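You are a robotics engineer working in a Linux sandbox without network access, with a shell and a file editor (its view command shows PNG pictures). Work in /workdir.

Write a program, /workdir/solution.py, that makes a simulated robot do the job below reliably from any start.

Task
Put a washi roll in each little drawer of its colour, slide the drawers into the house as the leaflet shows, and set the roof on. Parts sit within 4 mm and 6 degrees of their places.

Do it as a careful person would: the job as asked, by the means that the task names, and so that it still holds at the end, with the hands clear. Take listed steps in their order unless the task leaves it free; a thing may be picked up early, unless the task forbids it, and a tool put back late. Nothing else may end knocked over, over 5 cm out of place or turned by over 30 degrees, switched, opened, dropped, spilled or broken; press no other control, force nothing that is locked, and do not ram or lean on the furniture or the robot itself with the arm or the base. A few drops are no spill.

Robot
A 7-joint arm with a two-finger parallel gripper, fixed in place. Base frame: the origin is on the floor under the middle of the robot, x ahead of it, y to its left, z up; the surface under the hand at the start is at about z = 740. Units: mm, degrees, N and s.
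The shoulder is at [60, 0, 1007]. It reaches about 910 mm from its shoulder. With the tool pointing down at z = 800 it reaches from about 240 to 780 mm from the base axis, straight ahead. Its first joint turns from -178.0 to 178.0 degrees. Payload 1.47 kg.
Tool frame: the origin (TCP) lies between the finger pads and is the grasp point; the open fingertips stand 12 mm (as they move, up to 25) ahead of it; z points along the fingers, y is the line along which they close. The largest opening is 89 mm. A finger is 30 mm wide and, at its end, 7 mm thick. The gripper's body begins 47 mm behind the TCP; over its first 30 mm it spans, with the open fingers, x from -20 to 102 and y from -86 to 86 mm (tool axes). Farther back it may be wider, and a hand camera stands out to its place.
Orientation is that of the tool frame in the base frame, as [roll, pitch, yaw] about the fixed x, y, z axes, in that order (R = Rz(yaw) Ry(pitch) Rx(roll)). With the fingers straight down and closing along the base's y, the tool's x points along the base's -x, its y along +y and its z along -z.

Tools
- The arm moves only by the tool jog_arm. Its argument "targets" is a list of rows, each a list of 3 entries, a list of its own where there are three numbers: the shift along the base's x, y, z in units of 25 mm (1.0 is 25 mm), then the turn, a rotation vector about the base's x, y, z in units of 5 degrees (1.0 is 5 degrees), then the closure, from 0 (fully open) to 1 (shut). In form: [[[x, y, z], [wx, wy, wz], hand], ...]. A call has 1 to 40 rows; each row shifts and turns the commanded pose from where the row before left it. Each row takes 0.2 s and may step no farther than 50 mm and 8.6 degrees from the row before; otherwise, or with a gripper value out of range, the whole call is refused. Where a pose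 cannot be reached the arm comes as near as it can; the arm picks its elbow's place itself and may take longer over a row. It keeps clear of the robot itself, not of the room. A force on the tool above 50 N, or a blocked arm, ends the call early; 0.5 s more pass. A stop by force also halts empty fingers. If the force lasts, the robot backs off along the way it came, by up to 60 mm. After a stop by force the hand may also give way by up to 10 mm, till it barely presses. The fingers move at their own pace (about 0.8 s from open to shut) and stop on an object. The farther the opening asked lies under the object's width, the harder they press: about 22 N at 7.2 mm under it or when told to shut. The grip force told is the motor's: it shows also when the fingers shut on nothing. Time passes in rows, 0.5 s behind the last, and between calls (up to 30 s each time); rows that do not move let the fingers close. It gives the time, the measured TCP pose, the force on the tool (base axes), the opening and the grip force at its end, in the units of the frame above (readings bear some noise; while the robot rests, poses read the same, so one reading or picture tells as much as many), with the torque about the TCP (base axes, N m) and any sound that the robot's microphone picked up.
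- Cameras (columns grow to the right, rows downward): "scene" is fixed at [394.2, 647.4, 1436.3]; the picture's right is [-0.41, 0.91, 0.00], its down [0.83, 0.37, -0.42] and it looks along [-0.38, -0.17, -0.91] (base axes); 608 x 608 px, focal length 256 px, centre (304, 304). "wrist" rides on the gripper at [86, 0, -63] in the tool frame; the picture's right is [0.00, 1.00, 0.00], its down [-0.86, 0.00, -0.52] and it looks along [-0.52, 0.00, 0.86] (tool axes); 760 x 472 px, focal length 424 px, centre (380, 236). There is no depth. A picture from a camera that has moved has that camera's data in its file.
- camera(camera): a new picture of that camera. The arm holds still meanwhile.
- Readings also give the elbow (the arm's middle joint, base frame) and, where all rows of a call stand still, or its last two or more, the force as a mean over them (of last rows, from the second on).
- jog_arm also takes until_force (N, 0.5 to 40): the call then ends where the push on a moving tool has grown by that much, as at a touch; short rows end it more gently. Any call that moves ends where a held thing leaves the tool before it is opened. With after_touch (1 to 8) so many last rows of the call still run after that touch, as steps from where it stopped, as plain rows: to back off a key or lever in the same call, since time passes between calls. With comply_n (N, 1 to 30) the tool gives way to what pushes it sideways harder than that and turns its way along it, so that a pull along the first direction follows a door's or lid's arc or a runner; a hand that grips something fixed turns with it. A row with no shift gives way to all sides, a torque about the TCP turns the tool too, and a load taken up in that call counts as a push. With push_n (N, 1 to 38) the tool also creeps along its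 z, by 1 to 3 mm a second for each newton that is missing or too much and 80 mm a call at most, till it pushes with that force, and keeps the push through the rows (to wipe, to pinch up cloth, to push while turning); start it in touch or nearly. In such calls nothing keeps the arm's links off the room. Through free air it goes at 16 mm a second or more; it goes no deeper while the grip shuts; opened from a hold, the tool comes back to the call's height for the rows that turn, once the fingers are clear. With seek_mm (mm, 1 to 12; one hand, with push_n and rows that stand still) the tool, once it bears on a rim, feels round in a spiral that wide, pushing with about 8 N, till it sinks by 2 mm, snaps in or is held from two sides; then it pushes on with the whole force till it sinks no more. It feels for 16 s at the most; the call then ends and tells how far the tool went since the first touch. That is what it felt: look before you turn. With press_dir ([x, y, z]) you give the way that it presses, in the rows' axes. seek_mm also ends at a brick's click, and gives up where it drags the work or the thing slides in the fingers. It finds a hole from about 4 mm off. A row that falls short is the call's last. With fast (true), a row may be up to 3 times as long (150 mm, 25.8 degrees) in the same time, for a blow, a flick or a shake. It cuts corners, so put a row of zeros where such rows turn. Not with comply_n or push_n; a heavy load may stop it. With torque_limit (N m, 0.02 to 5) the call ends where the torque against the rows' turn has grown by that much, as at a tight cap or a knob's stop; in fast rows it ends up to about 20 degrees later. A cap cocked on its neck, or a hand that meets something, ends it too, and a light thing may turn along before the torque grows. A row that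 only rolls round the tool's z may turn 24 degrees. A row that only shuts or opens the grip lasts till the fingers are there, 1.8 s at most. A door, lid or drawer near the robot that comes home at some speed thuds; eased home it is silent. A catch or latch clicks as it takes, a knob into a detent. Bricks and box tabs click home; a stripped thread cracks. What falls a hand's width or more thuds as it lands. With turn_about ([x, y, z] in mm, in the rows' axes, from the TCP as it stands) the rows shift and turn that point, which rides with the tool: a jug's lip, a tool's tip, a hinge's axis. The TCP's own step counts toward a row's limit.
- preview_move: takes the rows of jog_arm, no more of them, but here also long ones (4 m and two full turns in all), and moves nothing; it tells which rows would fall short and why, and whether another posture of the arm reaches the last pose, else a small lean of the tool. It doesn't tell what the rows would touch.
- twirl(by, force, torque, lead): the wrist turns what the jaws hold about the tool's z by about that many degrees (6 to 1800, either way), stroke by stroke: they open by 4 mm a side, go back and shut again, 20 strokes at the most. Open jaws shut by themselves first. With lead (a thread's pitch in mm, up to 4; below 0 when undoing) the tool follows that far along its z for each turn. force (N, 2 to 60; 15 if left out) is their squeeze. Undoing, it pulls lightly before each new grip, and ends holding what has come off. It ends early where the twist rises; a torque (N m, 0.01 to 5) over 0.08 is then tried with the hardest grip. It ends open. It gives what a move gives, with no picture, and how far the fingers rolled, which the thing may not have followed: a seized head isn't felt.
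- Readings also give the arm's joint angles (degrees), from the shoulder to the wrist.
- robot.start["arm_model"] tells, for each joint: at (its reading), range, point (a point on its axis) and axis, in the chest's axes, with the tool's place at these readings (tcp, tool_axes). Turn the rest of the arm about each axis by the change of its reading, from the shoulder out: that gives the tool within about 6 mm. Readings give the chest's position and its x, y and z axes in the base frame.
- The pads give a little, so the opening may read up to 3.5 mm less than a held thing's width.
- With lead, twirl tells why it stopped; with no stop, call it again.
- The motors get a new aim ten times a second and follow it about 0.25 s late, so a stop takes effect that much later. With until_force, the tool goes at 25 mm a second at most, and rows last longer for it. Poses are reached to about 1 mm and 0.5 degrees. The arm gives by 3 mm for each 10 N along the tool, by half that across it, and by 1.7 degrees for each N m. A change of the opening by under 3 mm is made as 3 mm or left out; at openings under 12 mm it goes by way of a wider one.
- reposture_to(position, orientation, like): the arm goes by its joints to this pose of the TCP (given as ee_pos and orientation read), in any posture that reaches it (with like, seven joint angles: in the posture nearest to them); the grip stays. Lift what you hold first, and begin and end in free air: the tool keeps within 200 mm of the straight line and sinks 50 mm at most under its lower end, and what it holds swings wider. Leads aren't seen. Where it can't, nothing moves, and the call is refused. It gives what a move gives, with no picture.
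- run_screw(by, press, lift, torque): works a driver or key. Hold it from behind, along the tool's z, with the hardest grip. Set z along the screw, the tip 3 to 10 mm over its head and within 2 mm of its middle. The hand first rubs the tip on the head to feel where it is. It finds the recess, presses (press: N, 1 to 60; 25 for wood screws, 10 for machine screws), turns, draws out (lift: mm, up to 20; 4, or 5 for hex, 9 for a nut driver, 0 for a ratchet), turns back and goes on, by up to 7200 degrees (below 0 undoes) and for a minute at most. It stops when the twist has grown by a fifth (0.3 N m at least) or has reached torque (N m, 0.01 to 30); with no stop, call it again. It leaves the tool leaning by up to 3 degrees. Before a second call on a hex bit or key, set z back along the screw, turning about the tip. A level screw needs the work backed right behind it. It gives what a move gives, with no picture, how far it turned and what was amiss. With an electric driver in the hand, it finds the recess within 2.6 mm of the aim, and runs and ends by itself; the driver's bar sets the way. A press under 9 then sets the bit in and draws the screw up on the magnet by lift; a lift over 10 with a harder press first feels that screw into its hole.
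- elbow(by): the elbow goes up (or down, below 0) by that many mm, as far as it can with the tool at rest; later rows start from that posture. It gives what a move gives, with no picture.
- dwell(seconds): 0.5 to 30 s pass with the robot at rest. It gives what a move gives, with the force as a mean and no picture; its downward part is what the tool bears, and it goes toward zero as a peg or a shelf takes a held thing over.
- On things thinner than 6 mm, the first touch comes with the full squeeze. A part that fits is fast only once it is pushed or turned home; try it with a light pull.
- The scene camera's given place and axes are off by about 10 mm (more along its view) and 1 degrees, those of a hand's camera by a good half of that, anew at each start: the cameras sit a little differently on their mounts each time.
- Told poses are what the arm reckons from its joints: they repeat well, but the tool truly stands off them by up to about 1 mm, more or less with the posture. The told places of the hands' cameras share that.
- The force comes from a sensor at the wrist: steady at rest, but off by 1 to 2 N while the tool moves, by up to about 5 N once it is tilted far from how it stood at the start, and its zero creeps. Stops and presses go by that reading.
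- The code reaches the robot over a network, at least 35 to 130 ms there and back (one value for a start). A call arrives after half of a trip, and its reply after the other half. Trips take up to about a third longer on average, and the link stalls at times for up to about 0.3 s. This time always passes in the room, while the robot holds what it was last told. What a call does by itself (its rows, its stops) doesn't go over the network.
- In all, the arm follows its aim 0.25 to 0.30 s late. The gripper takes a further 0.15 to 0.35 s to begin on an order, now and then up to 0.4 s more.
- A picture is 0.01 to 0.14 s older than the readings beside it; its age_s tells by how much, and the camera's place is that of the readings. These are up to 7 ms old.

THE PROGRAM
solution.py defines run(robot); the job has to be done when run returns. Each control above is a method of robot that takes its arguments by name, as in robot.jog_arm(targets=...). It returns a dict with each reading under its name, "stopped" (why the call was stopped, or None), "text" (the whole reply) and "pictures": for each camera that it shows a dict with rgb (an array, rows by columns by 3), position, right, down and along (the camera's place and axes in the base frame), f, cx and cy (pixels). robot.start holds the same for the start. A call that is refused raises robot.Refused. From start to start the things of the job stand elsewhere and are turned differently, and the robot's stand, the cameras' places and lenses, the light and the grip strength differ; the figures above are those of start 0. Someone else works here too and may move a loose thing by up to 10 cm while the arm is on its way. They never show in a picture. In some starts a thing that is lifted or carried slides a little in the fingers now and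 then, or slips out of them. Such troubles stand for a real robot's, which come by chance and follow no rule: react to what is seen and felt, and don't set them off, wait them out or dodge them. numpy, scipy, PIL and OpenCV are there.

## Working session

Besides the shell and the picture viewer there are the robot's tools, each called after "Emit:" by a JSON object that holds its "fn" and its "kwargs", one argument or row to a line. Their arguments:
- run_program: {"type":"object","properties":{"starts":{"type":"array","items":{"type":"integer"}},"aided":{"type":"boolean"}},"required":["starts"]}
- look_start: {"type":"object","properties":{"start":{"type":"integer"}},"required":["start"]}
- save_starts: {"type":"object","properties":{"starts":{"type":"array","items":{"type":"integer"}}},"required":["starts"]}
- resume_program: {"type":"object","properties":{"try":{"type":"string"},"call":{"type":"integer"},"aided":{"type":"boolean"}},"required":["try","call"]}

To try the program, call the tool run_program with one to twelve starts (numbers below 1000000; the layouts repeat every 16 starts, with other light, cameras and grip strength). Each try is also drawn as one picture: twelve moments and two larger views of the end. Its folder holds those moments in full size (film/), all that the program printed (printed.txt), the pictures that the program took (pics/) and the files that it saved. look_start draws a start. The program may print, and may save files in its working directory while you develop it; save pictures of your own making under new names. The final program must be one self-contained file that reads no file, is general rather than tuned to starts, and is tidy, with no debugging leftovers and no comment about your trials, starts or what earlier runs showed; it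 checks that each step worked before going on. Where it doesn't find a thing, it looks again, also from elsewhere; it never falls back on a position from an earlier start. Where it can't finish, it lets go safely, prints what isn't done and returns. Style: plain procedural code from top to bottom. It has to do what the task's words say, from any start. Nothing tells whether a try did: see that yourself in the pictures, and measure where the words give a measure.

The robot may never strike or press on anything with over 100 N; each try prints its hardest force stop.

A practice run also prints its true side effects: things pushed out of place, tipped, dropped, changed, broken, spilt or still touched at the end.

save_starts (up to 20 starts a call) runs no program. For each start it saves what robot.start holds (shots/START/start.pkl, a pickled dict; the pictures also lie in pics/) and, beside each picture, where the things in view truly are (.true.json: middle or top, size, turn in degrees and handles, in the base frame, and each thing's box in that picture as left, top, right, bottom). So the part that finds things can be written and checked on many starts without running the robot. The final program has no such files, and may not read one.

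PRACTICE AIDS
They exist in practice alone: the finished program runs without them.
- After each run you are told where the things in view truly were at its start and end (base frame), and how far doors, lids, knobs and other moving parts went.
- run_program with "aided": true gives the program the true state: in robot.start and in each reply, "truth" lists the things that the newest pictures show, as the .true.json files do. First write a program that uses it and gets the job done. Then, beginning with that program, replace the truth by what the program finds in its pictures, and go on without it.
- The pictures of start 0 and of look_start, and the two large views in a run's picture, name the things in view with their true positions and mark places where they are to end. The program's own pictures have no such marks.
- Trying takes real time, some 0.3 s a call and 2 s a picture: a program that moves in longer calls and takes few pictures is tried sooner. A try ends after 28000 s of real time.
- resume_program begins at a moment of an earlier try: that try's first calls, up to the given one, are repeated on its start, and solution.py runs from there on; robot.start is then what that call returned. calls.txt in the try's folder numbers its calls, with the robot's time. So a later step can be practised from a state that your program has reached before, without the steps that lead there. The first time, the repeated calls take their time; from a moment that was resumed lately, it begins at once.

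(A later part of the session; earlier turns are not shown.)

View /workdir/dev/m_scene0.png

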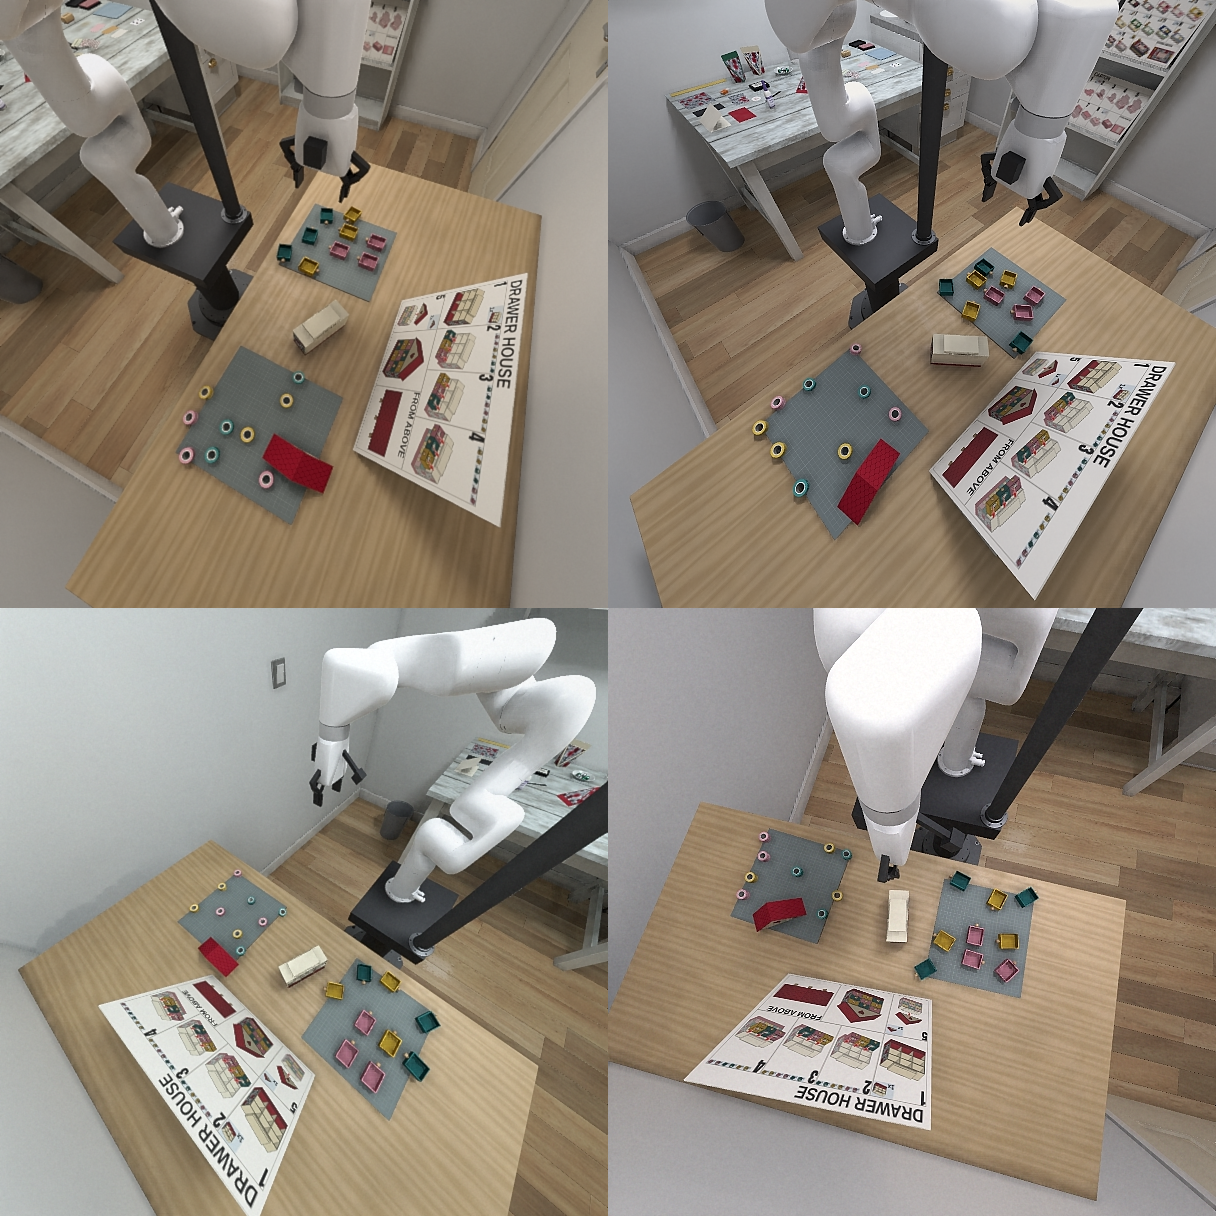

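View /workdir/dev/m_scene1.png

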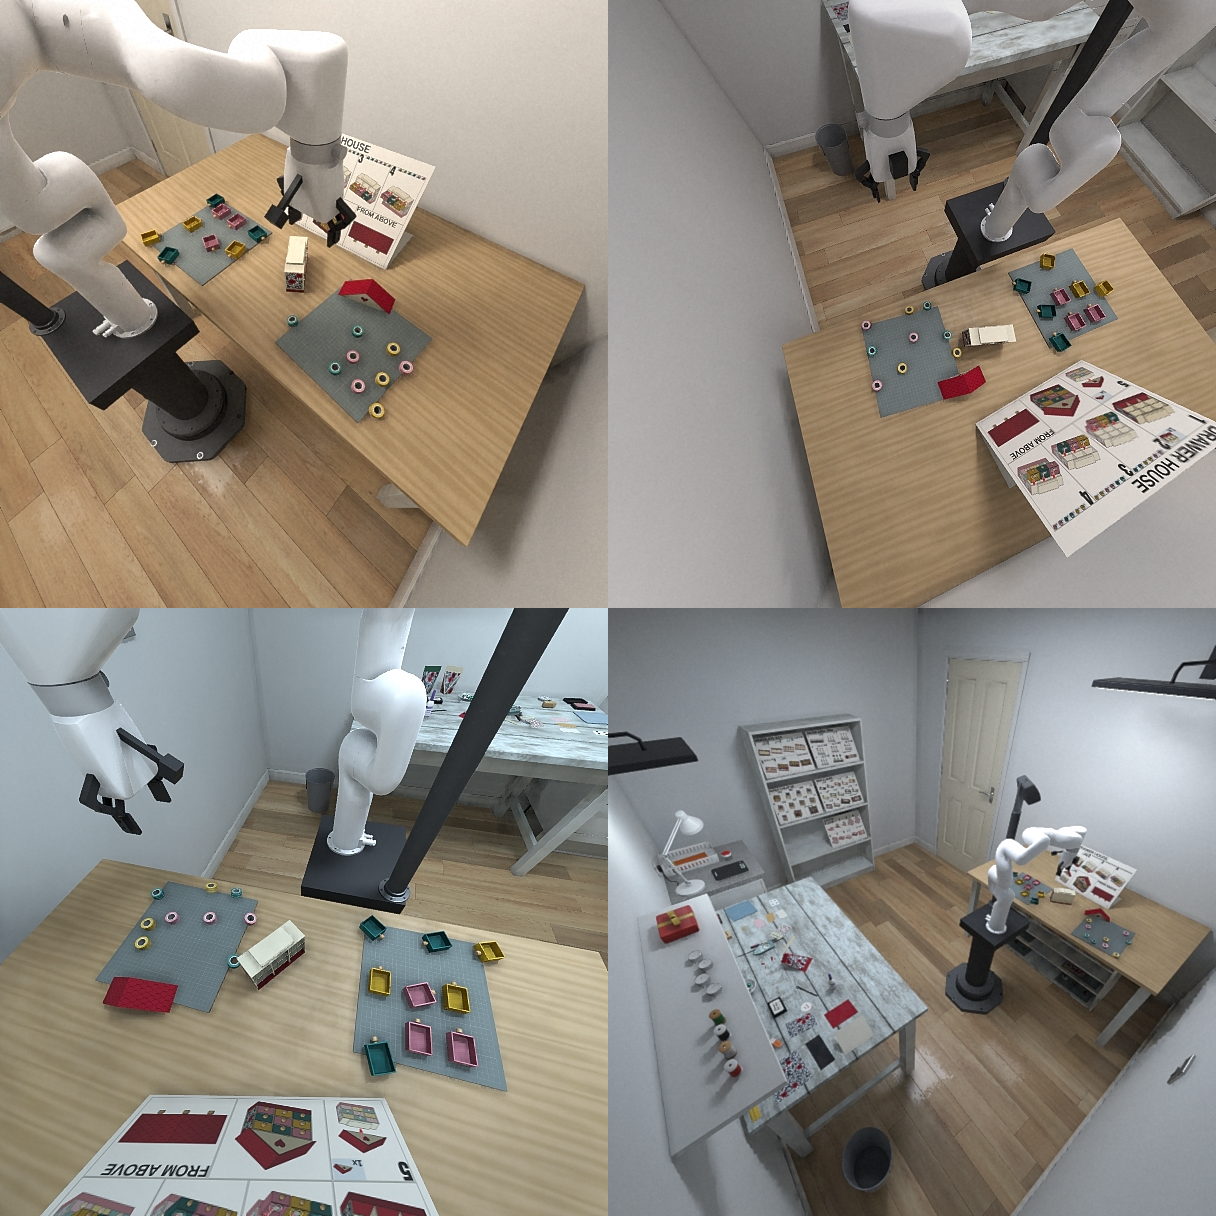

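View /workdir/dev/m_scene2.png

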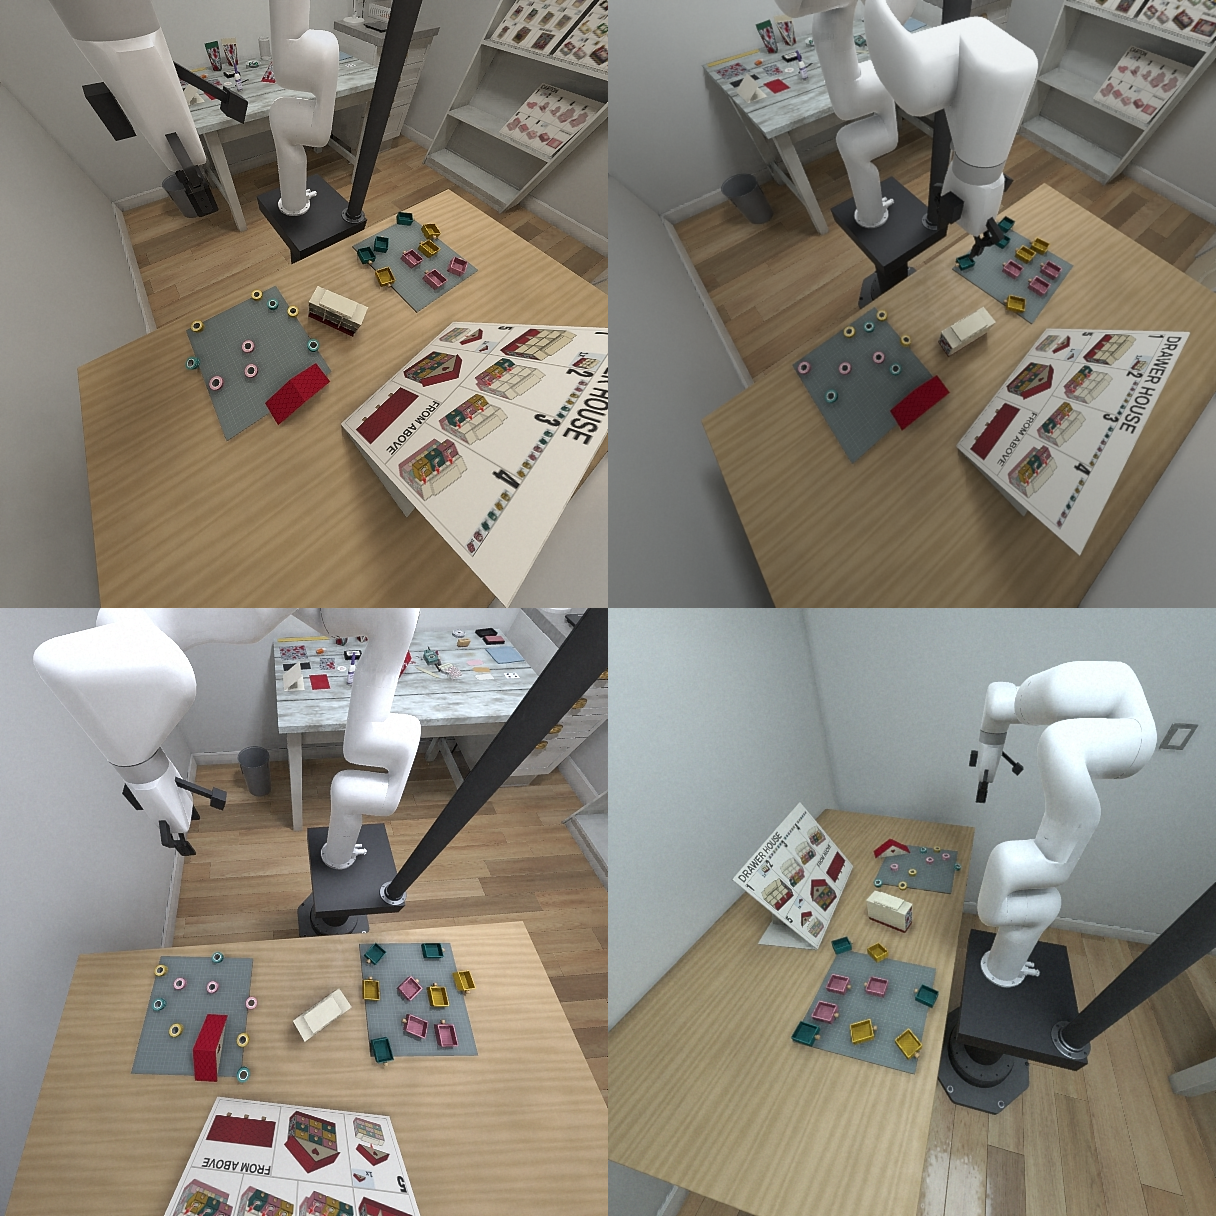

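View /workdir/dev/m_scene3.png

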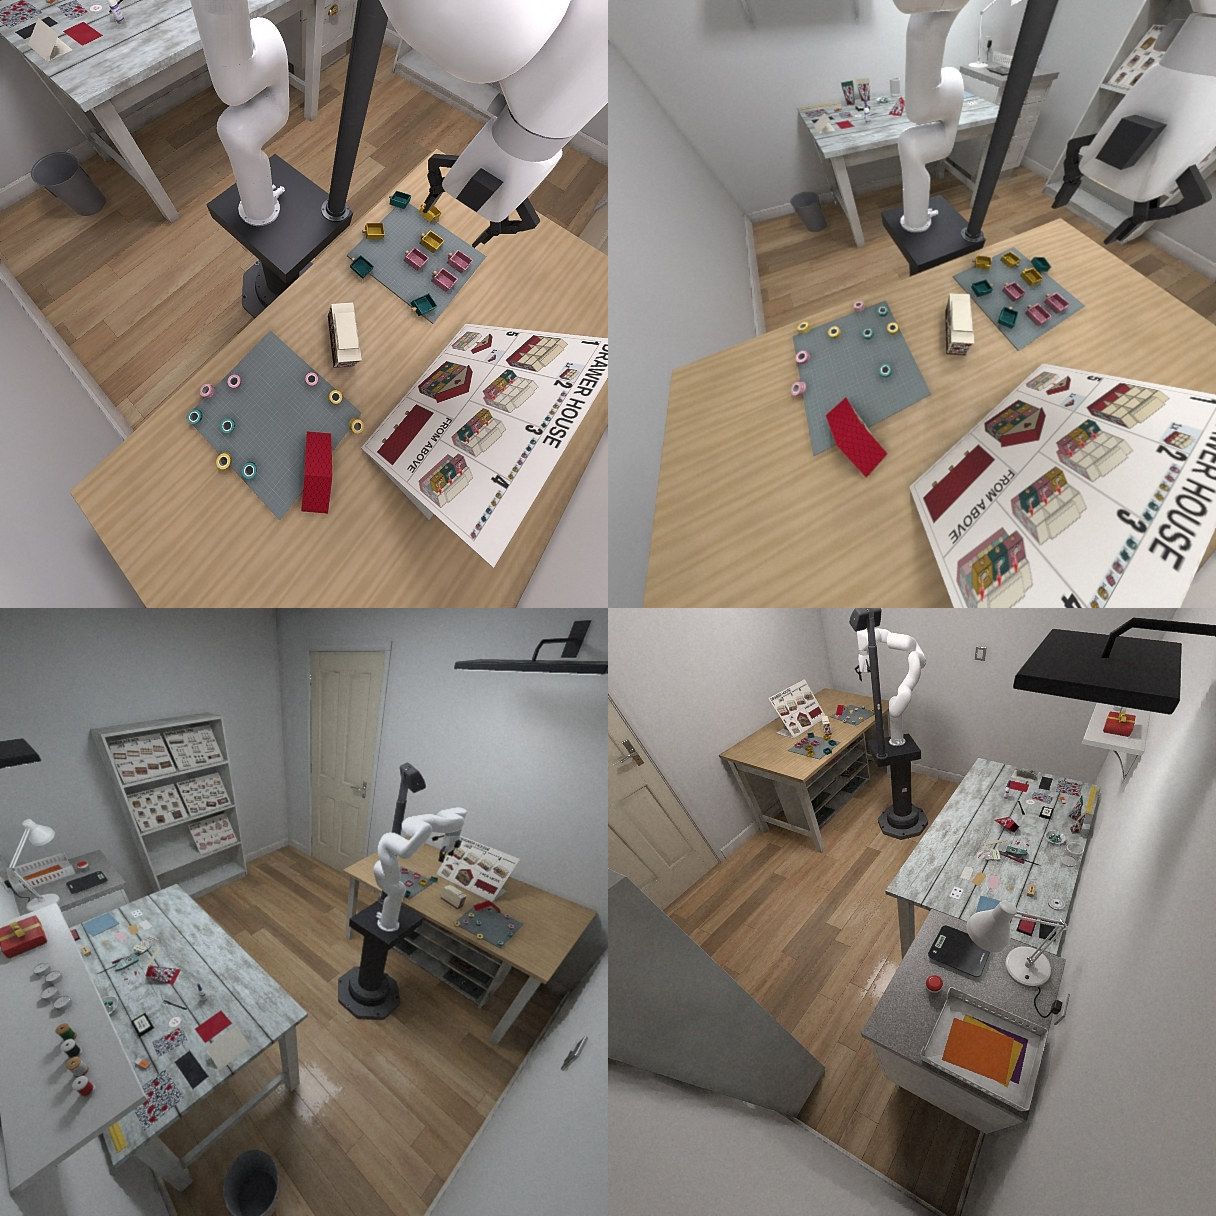

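View /workdir/dev/m_wrist0.png

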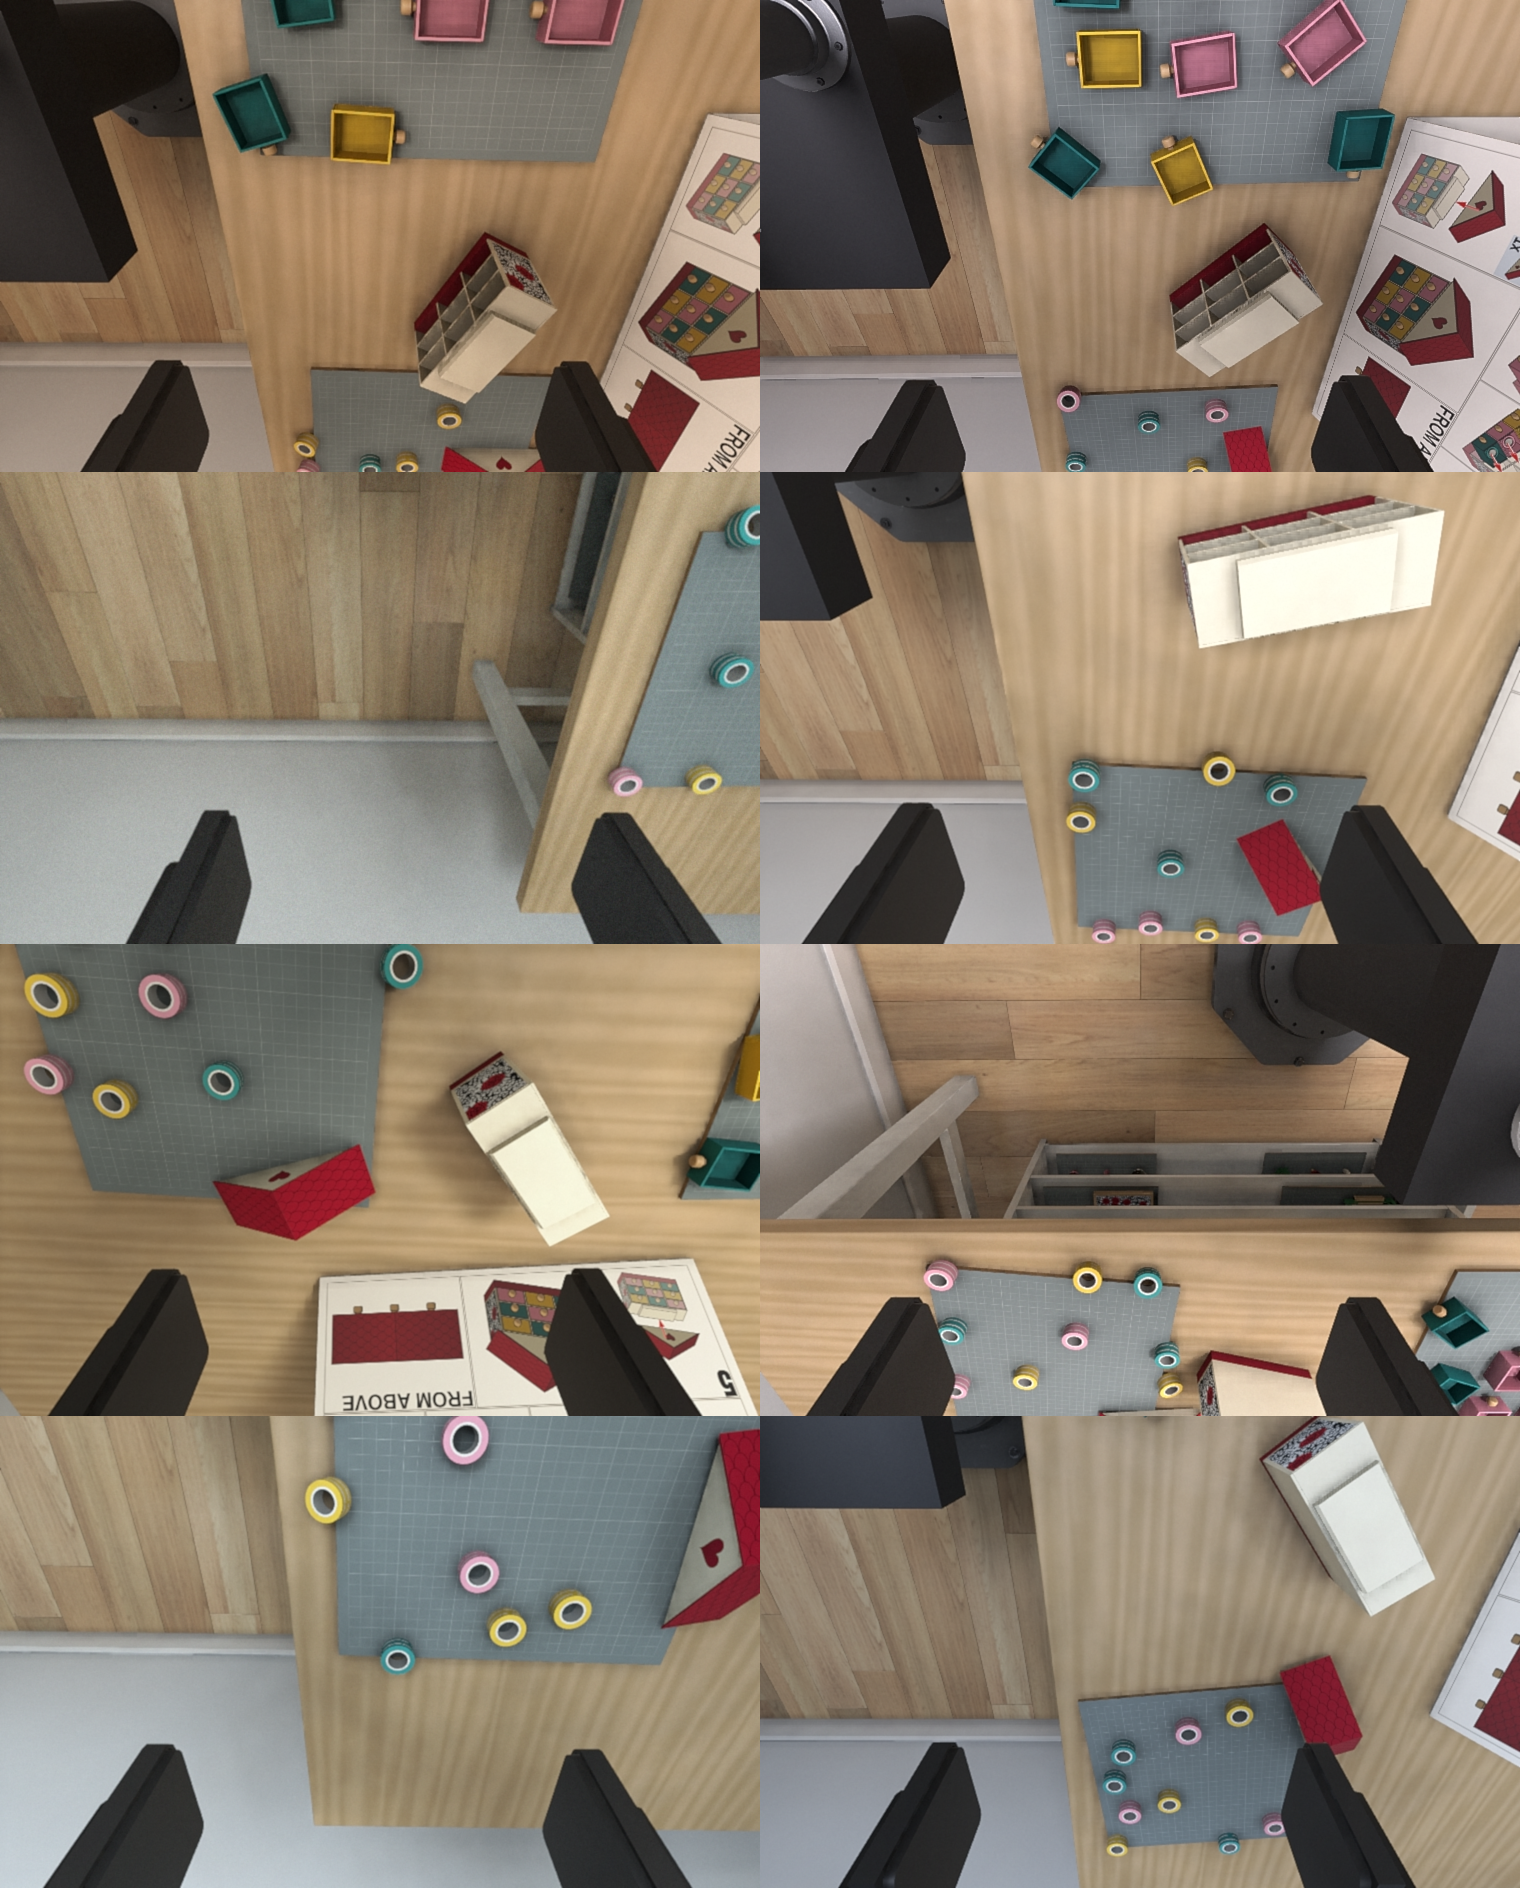

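View /workdir/dev/m_wrist1.png

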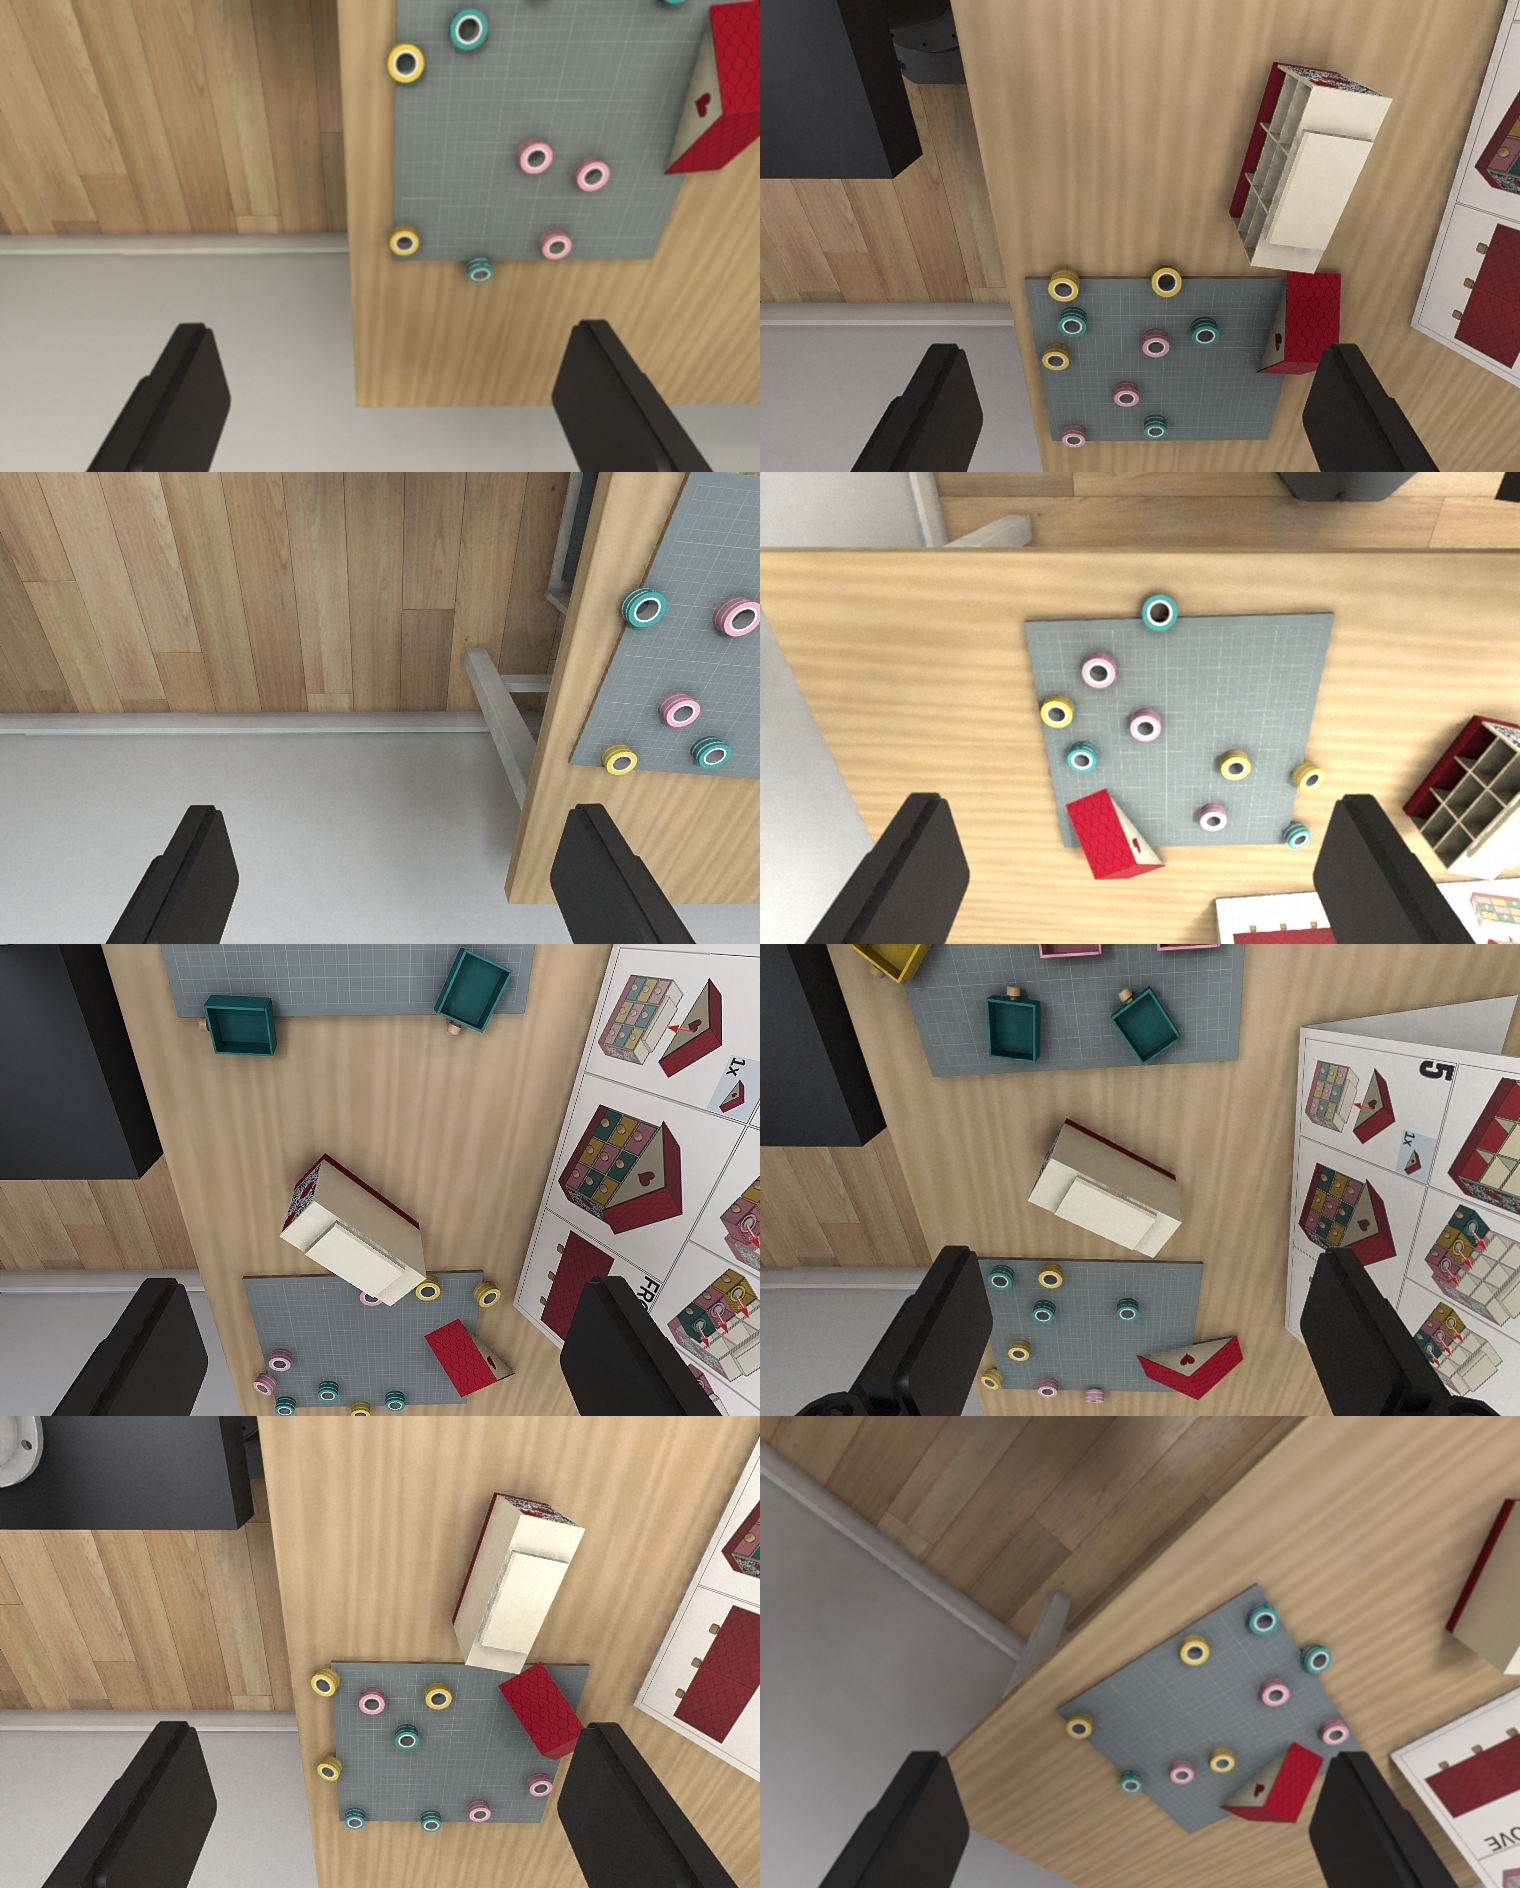

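```bash
cd /workdir && cat > dev/base.py <<'E'
import numpy as np, cv2, time, pickle, os, sys
from scipy.spatial.transform import Rotation as Rot

def pose_of(r):
    return np.array(r['ee_pos'],float), Rot.from_euler('xyz', r['orientation'], degrees=True).as_matrix()
def down(yaw, tilt=0.0):
    # tool x toward yaw; tilt>0 swings the fingers toward +x (camera looks more straight down)
    return (Rot.from_euler('z',yaw,degrees=True)*Rot.from_euler('x',180,degrees=True)*Rot.from_euler('y',tilt,degrees=True)).as_matrix()
class Arm:
    def __init__(s,robot):
        s.r=robot; s.last=robot.start; s.p,s.R=pose_of(robot.start); s.g=0.0
    def move(s,p,R=None,g=None,step=40,**kw):
        p=np.array(p,float); R=s.R if R is None else R
        if g is not None: s.g=g
        w=Rot.from_matrix(R@s.R.T).as_rotvec(degrees=True); d=p-s.p
        n=int(max(1,np.ceil(np.linalg.norm(d)/step),np.ceil(np.linalg.norm(w)/8)))
        rows=[[list(d/n/25),list(w/n/5),s.g] for _ in range(n)]
        for i in range(0,n,40):
            s.last=s.r.jog_arm(targets=rows[i:i+40],**kw)
        s.p,s.R=p,R
        q,Q=pose_of(s.last)
        print('move',np.round(p,1),'err',np.round(q-p,1),np.round(Rot.from_matrix(Q@R.T).as_rotvec(degrees=True),1),s.last['stopped'],s.last['joint angles'],'t',s.last['clock'],list(s.last.get('pictures',{})))
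        return s.last
    def look_at(s,target,yaw,dist,tilt=0):
        R=down(yaw,tilt)
        along=R@np.array([-0.5176,0,0.8555])
        cam=np.array(target,float)-along*dist
        return s.move(cam-R@np.array([86,0,-63]),R)
E
cat dev/base.py > solution.py; cat >> solution.py <<'E'

def run(robot):
    print(os.getcwd(), os.listdir('.'), os.path.exists('/workdir/dev/base.py'))
    a=Arm(robot)
    print([m for m in dir(robot) if not m.startswith('_')])
    r=a.move(a.p+[0,0,10]); print(r['text'])
    a.move([150,560,1000],down(-120))
    # leaflet
    a.look_at([200,830,850],-110,330,-20); r=robot.camera(camera='wrist'); print(r['text']); print(r.keys())
    a.look_at([200,830,800],-110,250,-20); robot.camera(camera='wrist')
    a.look_at([100,830,900],-110,220,-20); robot.camera(camera='wrist')
    a.look_at([300,830,900],-110,220,-20); robot.camera(camera='wrist')
    a.move([150,500,950],down(-119))
    a.look_at([159,577,785],-119,200,-20); robot.camera(camera='wrist')
    a.look_at([159,577,785],-119,160,-25); robot.camera(camera='wrist')
    a.move([150,500,950],down(-119))
    a.look_at([172,600,830],-160,200,0); robot.camera(camera='wrist')
    a.look_at([172,600,830],160,200,0); robot.camera(camera='wrist')
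    a.look_at([-4,496,757],90,160,0); robot.camera(camera='wrist')
    a.look_at([-4,496,757],180,160,0); robot.camera(camera='wrist')
    a.move([0,500,950],down(180))
    a.move([450,500,950],down(180))
    a.look_at([500,600,757],180,250,0); robot.camera(camera='wrist')
    a.look_at([480,450,757],180,200,0); r=robot.camera(camera='wrist')
    print(r['truth'])
E
```

```text
(no output)
```

Emit:
{"fn": "run_program", "kwargs": {
  "starts": [0],
  "aided": true
}}

```text
start 0: the program ran to its end; ended at 33 s after 30 calls; force stops 0; side effects: none; picture: runs/003_start0/film.png
truly, at the start (base frame, mm): drawer house middle [172.0, 600.0, 789.0], turned -29.0 degrees; teal matchbox tray middle [-209.0, 467.0, 757.0], turned 111.0 degrees; teal washi roll middle [477.0, 493.0, 753.0], turned 105.0 degrees; yellow matchbox tray middle [-4.0, 496.0, 757.0], turned 176.0 degrees; yellow washi roll middle [432.0, 406.0, 751.0], turned 91.0 degrees; pink matchbox tray middle [-96.0, 646.0, 757.0], turned -1.0 degrees; pink washi roll middle [530.0, 625.0, 753.0], turned -95.0 degrees; yellow matchbox tray middle [-248.0, 543.0, 757.0], turned 79.0 degrees; yellow washi roll middle [368.0, 595.0, 753.0], turned 124.0 degrees; pink matchbox tray middle [-176.0, 647.0, 757.0], turned -1.0 degrees; pink washi roll middle [563.0, 441.0, 753.0], turned -111.0 degrees; teal matchbox tray middle [-118.0, 448.0, 757.0], turned -83.0 degrees; teal washi roll middle [539.0, 492.0, 753.0], turned -170.0 degrees; pink matchbox tray middle [-98.0, 551.0, 757.0], turned -1.0 degrees; pink washi roll middle [495.0, 403.0, 751.0], turned -106.0 degrees; teal matchbox tray middle [-16.0, 403.0, 757.0], turned 107.0 degrees
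truly, at the end (base frame, mm): drawer house middle [172.0, 600.0, 789.0], turned -29.0 degrees; teal matchbox tray middle [-209.0, 467.0, 757.0], turned 111.0 degrees; teal washi roll middle [477.0, 493.0, 753.0], turned 105.0 degrees; yellow matchbox tray middle [-4.0, 496.0, 757.0], turned 176.0 degrees; yellow washi roll middle [432.0, 406.0, 751.0], turned 91.0 degrees; pink matchbox tray middle [-96.0, 646.0, 757.0], turned -1.0 degrees; pink washi roll middle [530.0, 625.0, 753.0], turned -95.0 degrees; yellow matchbox tray middle [-248.0, 543.0, 757.0], turned 79.0 degrees; yellow washi roll middle [368.0, 595.0, 753.0], turned 124.0 degrees; pink matchbox tray middle [-176.0, 647.0, 757.0], turned -1.0 degrees; pink washi roll middle [563.0, 441.0, 753.0], turned -111.0 degrees; teal matchbox tray middle [-118.0, 448.0, 757.0], turned -83.0 degrees; teal washi roll middle [539.0, 492.0, 753.0], turned -170.0 degrees; pink matchbox tray middle [-98.0, 551.0, 757.0], turned -1.0 degrees; pink washi roll middle [495.0, 403.0, 751.0], turned -106.0 degrees; teal matchbox tray middle [-16.0, 403.0, 757.0], turned 107.0 degrees
19.6] t 31.3 []
move [462.5 450.  865.1] err [-111.1   -2.2   -1.4] [ 0.2 -0.2 -0.1] None [71.2, 19.2, -15.4, 110.8, 6.5, 50.6, -127.4] t 32.8 []
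[{'name': 'drawer house', 'centre': [172.0, 600.0, 789.0], 'size': [138.0, 53.0, 98.0], 'yaw': -29.0, 'tilt': 0, 'foot_top_z': [740.0, 838.0]}, {'name': 'teal matchbox tray', 'centre': [-209.0, 467.0, 757.0], 'size': [42.0, 61.0, 22.0], 'yaw': 111.0, 'tilt': 0, 'foot_top_z': [746.0, 768.0]}, {'name': 'teal washi roll', 'centre': [477.0, 493.0, 753.0], 'size': [30.0, 30.0, 15.0], 'yaw': 105.0, 'tilt': 0, 'foot_top_z': [746.0, 761.0]}, {'name': 'yellow matchbox tray', 'centre': [-4.0, 496.0, 757.0], 'size': [42.0, 61.0, 22.0], 'yaw': 176.0, 'tilt': 0, 'foot_top_z': [746.0, 768.0]}, {'name': 'yellow washi roll', 'centre': [432.0, 406.0, 751.0], 'size': [30.0, 30.0, 15.0], 'yaw': 91.0, 'tilt': 15, 'foot_top_z': [740.0, 763.0]}, {'name': 'pink matchbox tray', 'centre': [-96.0, 646.0, 757.0], 'size': [42.0, 61.0, 22.0], 'yaw': -1.0, 'tilt': 0, 'foot_top_z': [746.0, 768.0]}, {'name': 'pink washi roll', 'centre': [530.0, 625.0, 753.0], 'size': [30.0, 30.0, 15.0], 'yaw': -95.0, 'tilt': 0, 'foot_top_z': [746.0, 761.0]}, {'name': 'yellow matchbox tray', 'centre': [-248.0, 543.0, 757.0], 'size': [42.0, 61.0, 22.0], 'yaw': 79.0, 'tilt': 0, 'foot_top_z': [746.0, 768.0]}, {'name': 'yellow washi roll', 'centre': [368.0, 595.0, 753.0], 'size': [30.0, 30.0, 15.0], 'yaw': 124.0, 'tilt': 0, 'foot_top_z': [746.0, 761.0]}, {'name': 'pink matchbox tray', 'centre': [-176.0, 647.0, 757.0], 'size': [42.0, 61.0, 22.0], 'yaw': -1.0, 'tilt': 0, 'foot_top_z': [746.0, 768.0]}, {'name': 'pink washi roll', 'centre': [563.0, 441.0, 753.0], 'size': [30.0, 30.0, 15.0], 'yaw': -111.0, 'tilt': 0, 'foot_top_z': [746.0, 761.0]}, {'name': 'teal matchbox tray', 'centre': [-118.0, 448.0, 757.0], 'size': [42.0, 61.0, 22.0], 'yaw': -83.0, 'tilt': 0, 'foot_top_z': [746.0, 768.0]}, {'name': 'teal washi roll', 'centre':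 [539.0, 492.0, 753.0], 'size': [30.0, 30.0, 15.0], 'yaw': -170.0, 'tilt': 0, 'foot_top_z': [746.0, 761.0]}, {'name': 'pink matchbox tray', 'centre': [-98.0, 551.0, 757.0], 'size': [42.0, 61.0, 22.0], 'yaw': -1.0, 'tilt': 0, 'foot_top_z': [746.0, 768.0]}, {'name': 'pink washi roll', 'centre': [495.0, 403.0, 751.0], 'size': [30.0, 30.0, 15.0], 'yaw': -106.0, 'tilt': 15, 'foot_top_z': [739.0, 763.0]}, {'name': 'teal matchbox tray', 'centre': [-16.0, 403.0, 757.0], 'size': [42.0, 61.0, 22.0], 'yaw': 107.0, 'tilt': 0, 'foot_top_z': [746.0, 768.0]}]
```

```bash
cd /workdir && ls runs/003_start0 runs/003_start0/pics; cut -c1-260 runs/003_start0/printed.txt | head -80; head -5 runs/003_start0/calls.txt | cut -c1-300
```

```text
runs/003_start0:
calls.txt
film
film.png
pics
printed.txt
solution.py

runs/003_start0/pics:
000_scene.json
000_scene.png
000_wrist.json
000_wrist.png
004_wrist.json
004_wrist.png
007_wrist.json
007_wrist.png
009_wrist.json
009_wrist.png
011_wrist.json
011_wrist.png
015_wrist.json
015_wrist.png
017_wrist.json
017_wrist.png
021_wrist.json
021_wrist.png
023_wrist.json
023_wrist.png
025_wrist.json
025_wrist.png
028_wrist.json
028_wrist.png
033_wrist.json
033_wrist.png
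035_wrist.json
035_wrist.png
/workdir/runs/003_start0 ['.link', 'solution.py', 'printed.txt', 'pics'] True
['Refused', 'start']
move [ -18.3  502.8 1055.2] err [ 0.1 -0.2  0.2] [0. 0. 0.] None [98.6, 5.7, 0.3, 95.6, -0.1, 78.7, -81.0] t 0.8 []
clock: 0.8
ee_pos: [-18.2, 502.6, 1055.4]
orientation: [180.0, 0.0, 179.9]
force: [0.0, 0.5, 0.0]
moment: [-0.07, 0.01, 0.0]
opening: 88.8
grasp_force: 0.1
joint angles: [98.6, 5.7, 0.3, 95.6, -0.1, 78.7, -81.0]
elbow: [48.0, 81.0, 1293.0]
joints allow a turn about the tool's z of: [250.0, -90.0]
chest position: [-0.0, 0.0, 1007.1]
chest axes: [[1.0, 0.0, 0.0], [0.0, 1.0, 0.0], [0.0, 0.0, 1.0]]
move [ 150.  560. 1000.] err [-1.1 -0.1  0.4] [-0.  -0.   0.2] None [81.1, 17.9, -0.1, 88.5, 0.0, 73.6, -159.3] t 3.0 []
move [ 147.1  684.6 1027.1] err [-1.2 -0.2  0. ] [ 0.  -0.2  0.2] None [84.9, 28.3, -0.9, 75.5, -5.4, 56.9, -163.9] t 4.3 []
taken
dict_keys(['stopped', 'text', 'taken', 'truth', 'pictures'])
move [168.4 743.2 926.9] err [-0.1 -0.3  2.1] [ 0.1 -0.2  0.1] None [83.9, 46.0, -1.8, 62.9, -4.1, 51.5, -165.3] t 6.4 []
move [  76.4  765.1 1008.1] err [-0.5 -1.1  0.4] [ 0.  -0.2  0.1] None [91.2, 56.7, -1.2, 30.9, -6.4, 73.6, -158.6] t 8.6 []
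move [ 276.4  765.1 1008.1] err [-111.1   -2.2   -0. ] [ 0.4 -0.1  0.1] None [83.5, 63.7, 0.0, 18.4, -4.8, 78.0, -166.4] t 9.9 []
move [150. 500. 950.] err [-111.7   -2.8   -1.1] [ 0.4 -0.2  0.2] None [92.9, 6.0, -0.3, 113.0, -0.3, 60.6, -148.4] t 12.4 []
move [133.1 530.3 880.6] err [-111.6   -2.6   -1.3] [-0.  0. -0.] None [97.1, 8.8, -0.5, 127.2, -23.7, 29.7, -125.2] t 13.6 []
move [145.3 552.2 853.3] err [-111.2   -1.9   -0.8] [ 0.2  0.1 -0.1] None [103.0, 14.5, -8.9, 126.5, -33.0, 21.1, -116.9] t 14.5 []
move [150. 500. 950.] err [-111.7   -2.4   -0.3] [0.5 0.1 0. ] None [92.2, 6.0, 0.3, 112.8, 0.0, 60.8, -148.5] t 16.1 []
move [155.5 594.  938.1] err [-111.6   -1.8   -1.1] [ 0.1 -0.3 -0. ] None [96.2, 25.1, -5.7, 88.8, 2.4, 66.2, -109.9] t 18.0 []
move [155.5 606.  938.1] err [-111.9   -1.9   -0.8] [ 0.  -0.2  0.1] None [99.3, 27.9, -9.9, 84.7, 4.7, 67.8, -71.4] t 19.8 []
move [ -4.  492.8 830.9] err [-111.3   -2.4   -0.8] [-0.3 -0.2  0.1] None [118.0, 20.2, -8.8, 115.0, 4.1, 45.5, 16.7] t 22.7 []
move [-8.000e-01  4.960e+02  8.309e+02] err [-111.    -1.6   -0.9] [ 0.1 -0.2  0. ] None [103.7, 20.3, 5.9, 114.8, -3.2, 45.1, -68.5] t 25.8 []
move [  0. 500. 950.] err [-110.5   -1.9   -1.3] [ 0.1 -0.2 -0.1] None [104.4, 11.6, 5.0, 105.7, -1.4, 62.7, -70.0] t 27.0 []
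move [450. 500. 950.] err [-111.1   -1.5    0. ] [ 0.1 -0.1  0. ] None [72.6, 20.6, -14.1, 93.6, 5.3, 66.3, -122.7] t 30.0 []
move [456.6 600.  907.9] err [-110.3   -2.5   -1.4] [-0.1 -0.1 -0.2] None [72.0, 43.2, -12.4, 65.5, 8.7, 72.2, -119.6] t 31.3 []
move [462.5 450.  865.1] err [-111.1   -2.2   -1.4] [ 0.2 -0.2 -0.1] None [71.2, 19.2, -15.4, 110.8, 6.5, 50.6, -127.4] t 32.8 []
[{'name': 'drawer house', 'centre': [172.0, 600.0, 789.0], 'size': [138.0, 53.0, 98.0], 'yaw': -29.0, 'tilt': 0, 'foot_top_z': [740.0, 838.0]}, {'name': 'teal matchbox tray', 'centre': [-209.0, 467.0, 757.0], 'size': [42.0, 61.0, 22.0], 'yaw': 111.0, 'tilt': 0
1 0.8 s jog_arm
2 3.0 s jog_arm
3 4.3 s jog_arm
4 4.4 s camera
5 6.4 s jog_arm
```

```bash
cd /workdir && cat > dev/tile.py <<'E'
import sys,cv2,numpy as np
out=sys.argv[1]; nc=int(sys.argv[2]); sc=float(sys.argv[3]); fs=sys.argv[4:]
ims=[cv2.imread(f) for f in fs]
ims=[cv2.resize(i,None,fx=sc,fy=sc,interpolation=cv2.INTER_CUBIC if sc>1 else cv2.INTER_AREA) for i in ims]
for i,f in zip(ims,fs): cv2.putText(i,f.split('/')[-1][:-4],(3,14),0,0.5,(255,0,255),1)
h=max(i.shape[0] for i in ims); w=max(i.shape[1] for i in ims)
ims=[cv2.copyMakeBorder(i,0,h-i.shape[0],0,w-i.shape[1],0) for i in ims]
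while len(ims)%nc: ims.append(np.zeros_like(ims[0]))
cv2.imwrite(out,np.vstack([np.hstack(ims[k:k+nc]) for k in range(0,len(ims),nc)]))
E
P=runs/003_start0/pics; python3 dev/tile.py dev/t.png 2 1 $P/004_wrist.png $P/007_wrist.png $P/009_wrist.png $P/011_wrist.png $P/017_wrist.png $P/025_wrist.png $P/028_wrist.png $P/035_wrist.png
```

```text
(no output)
```

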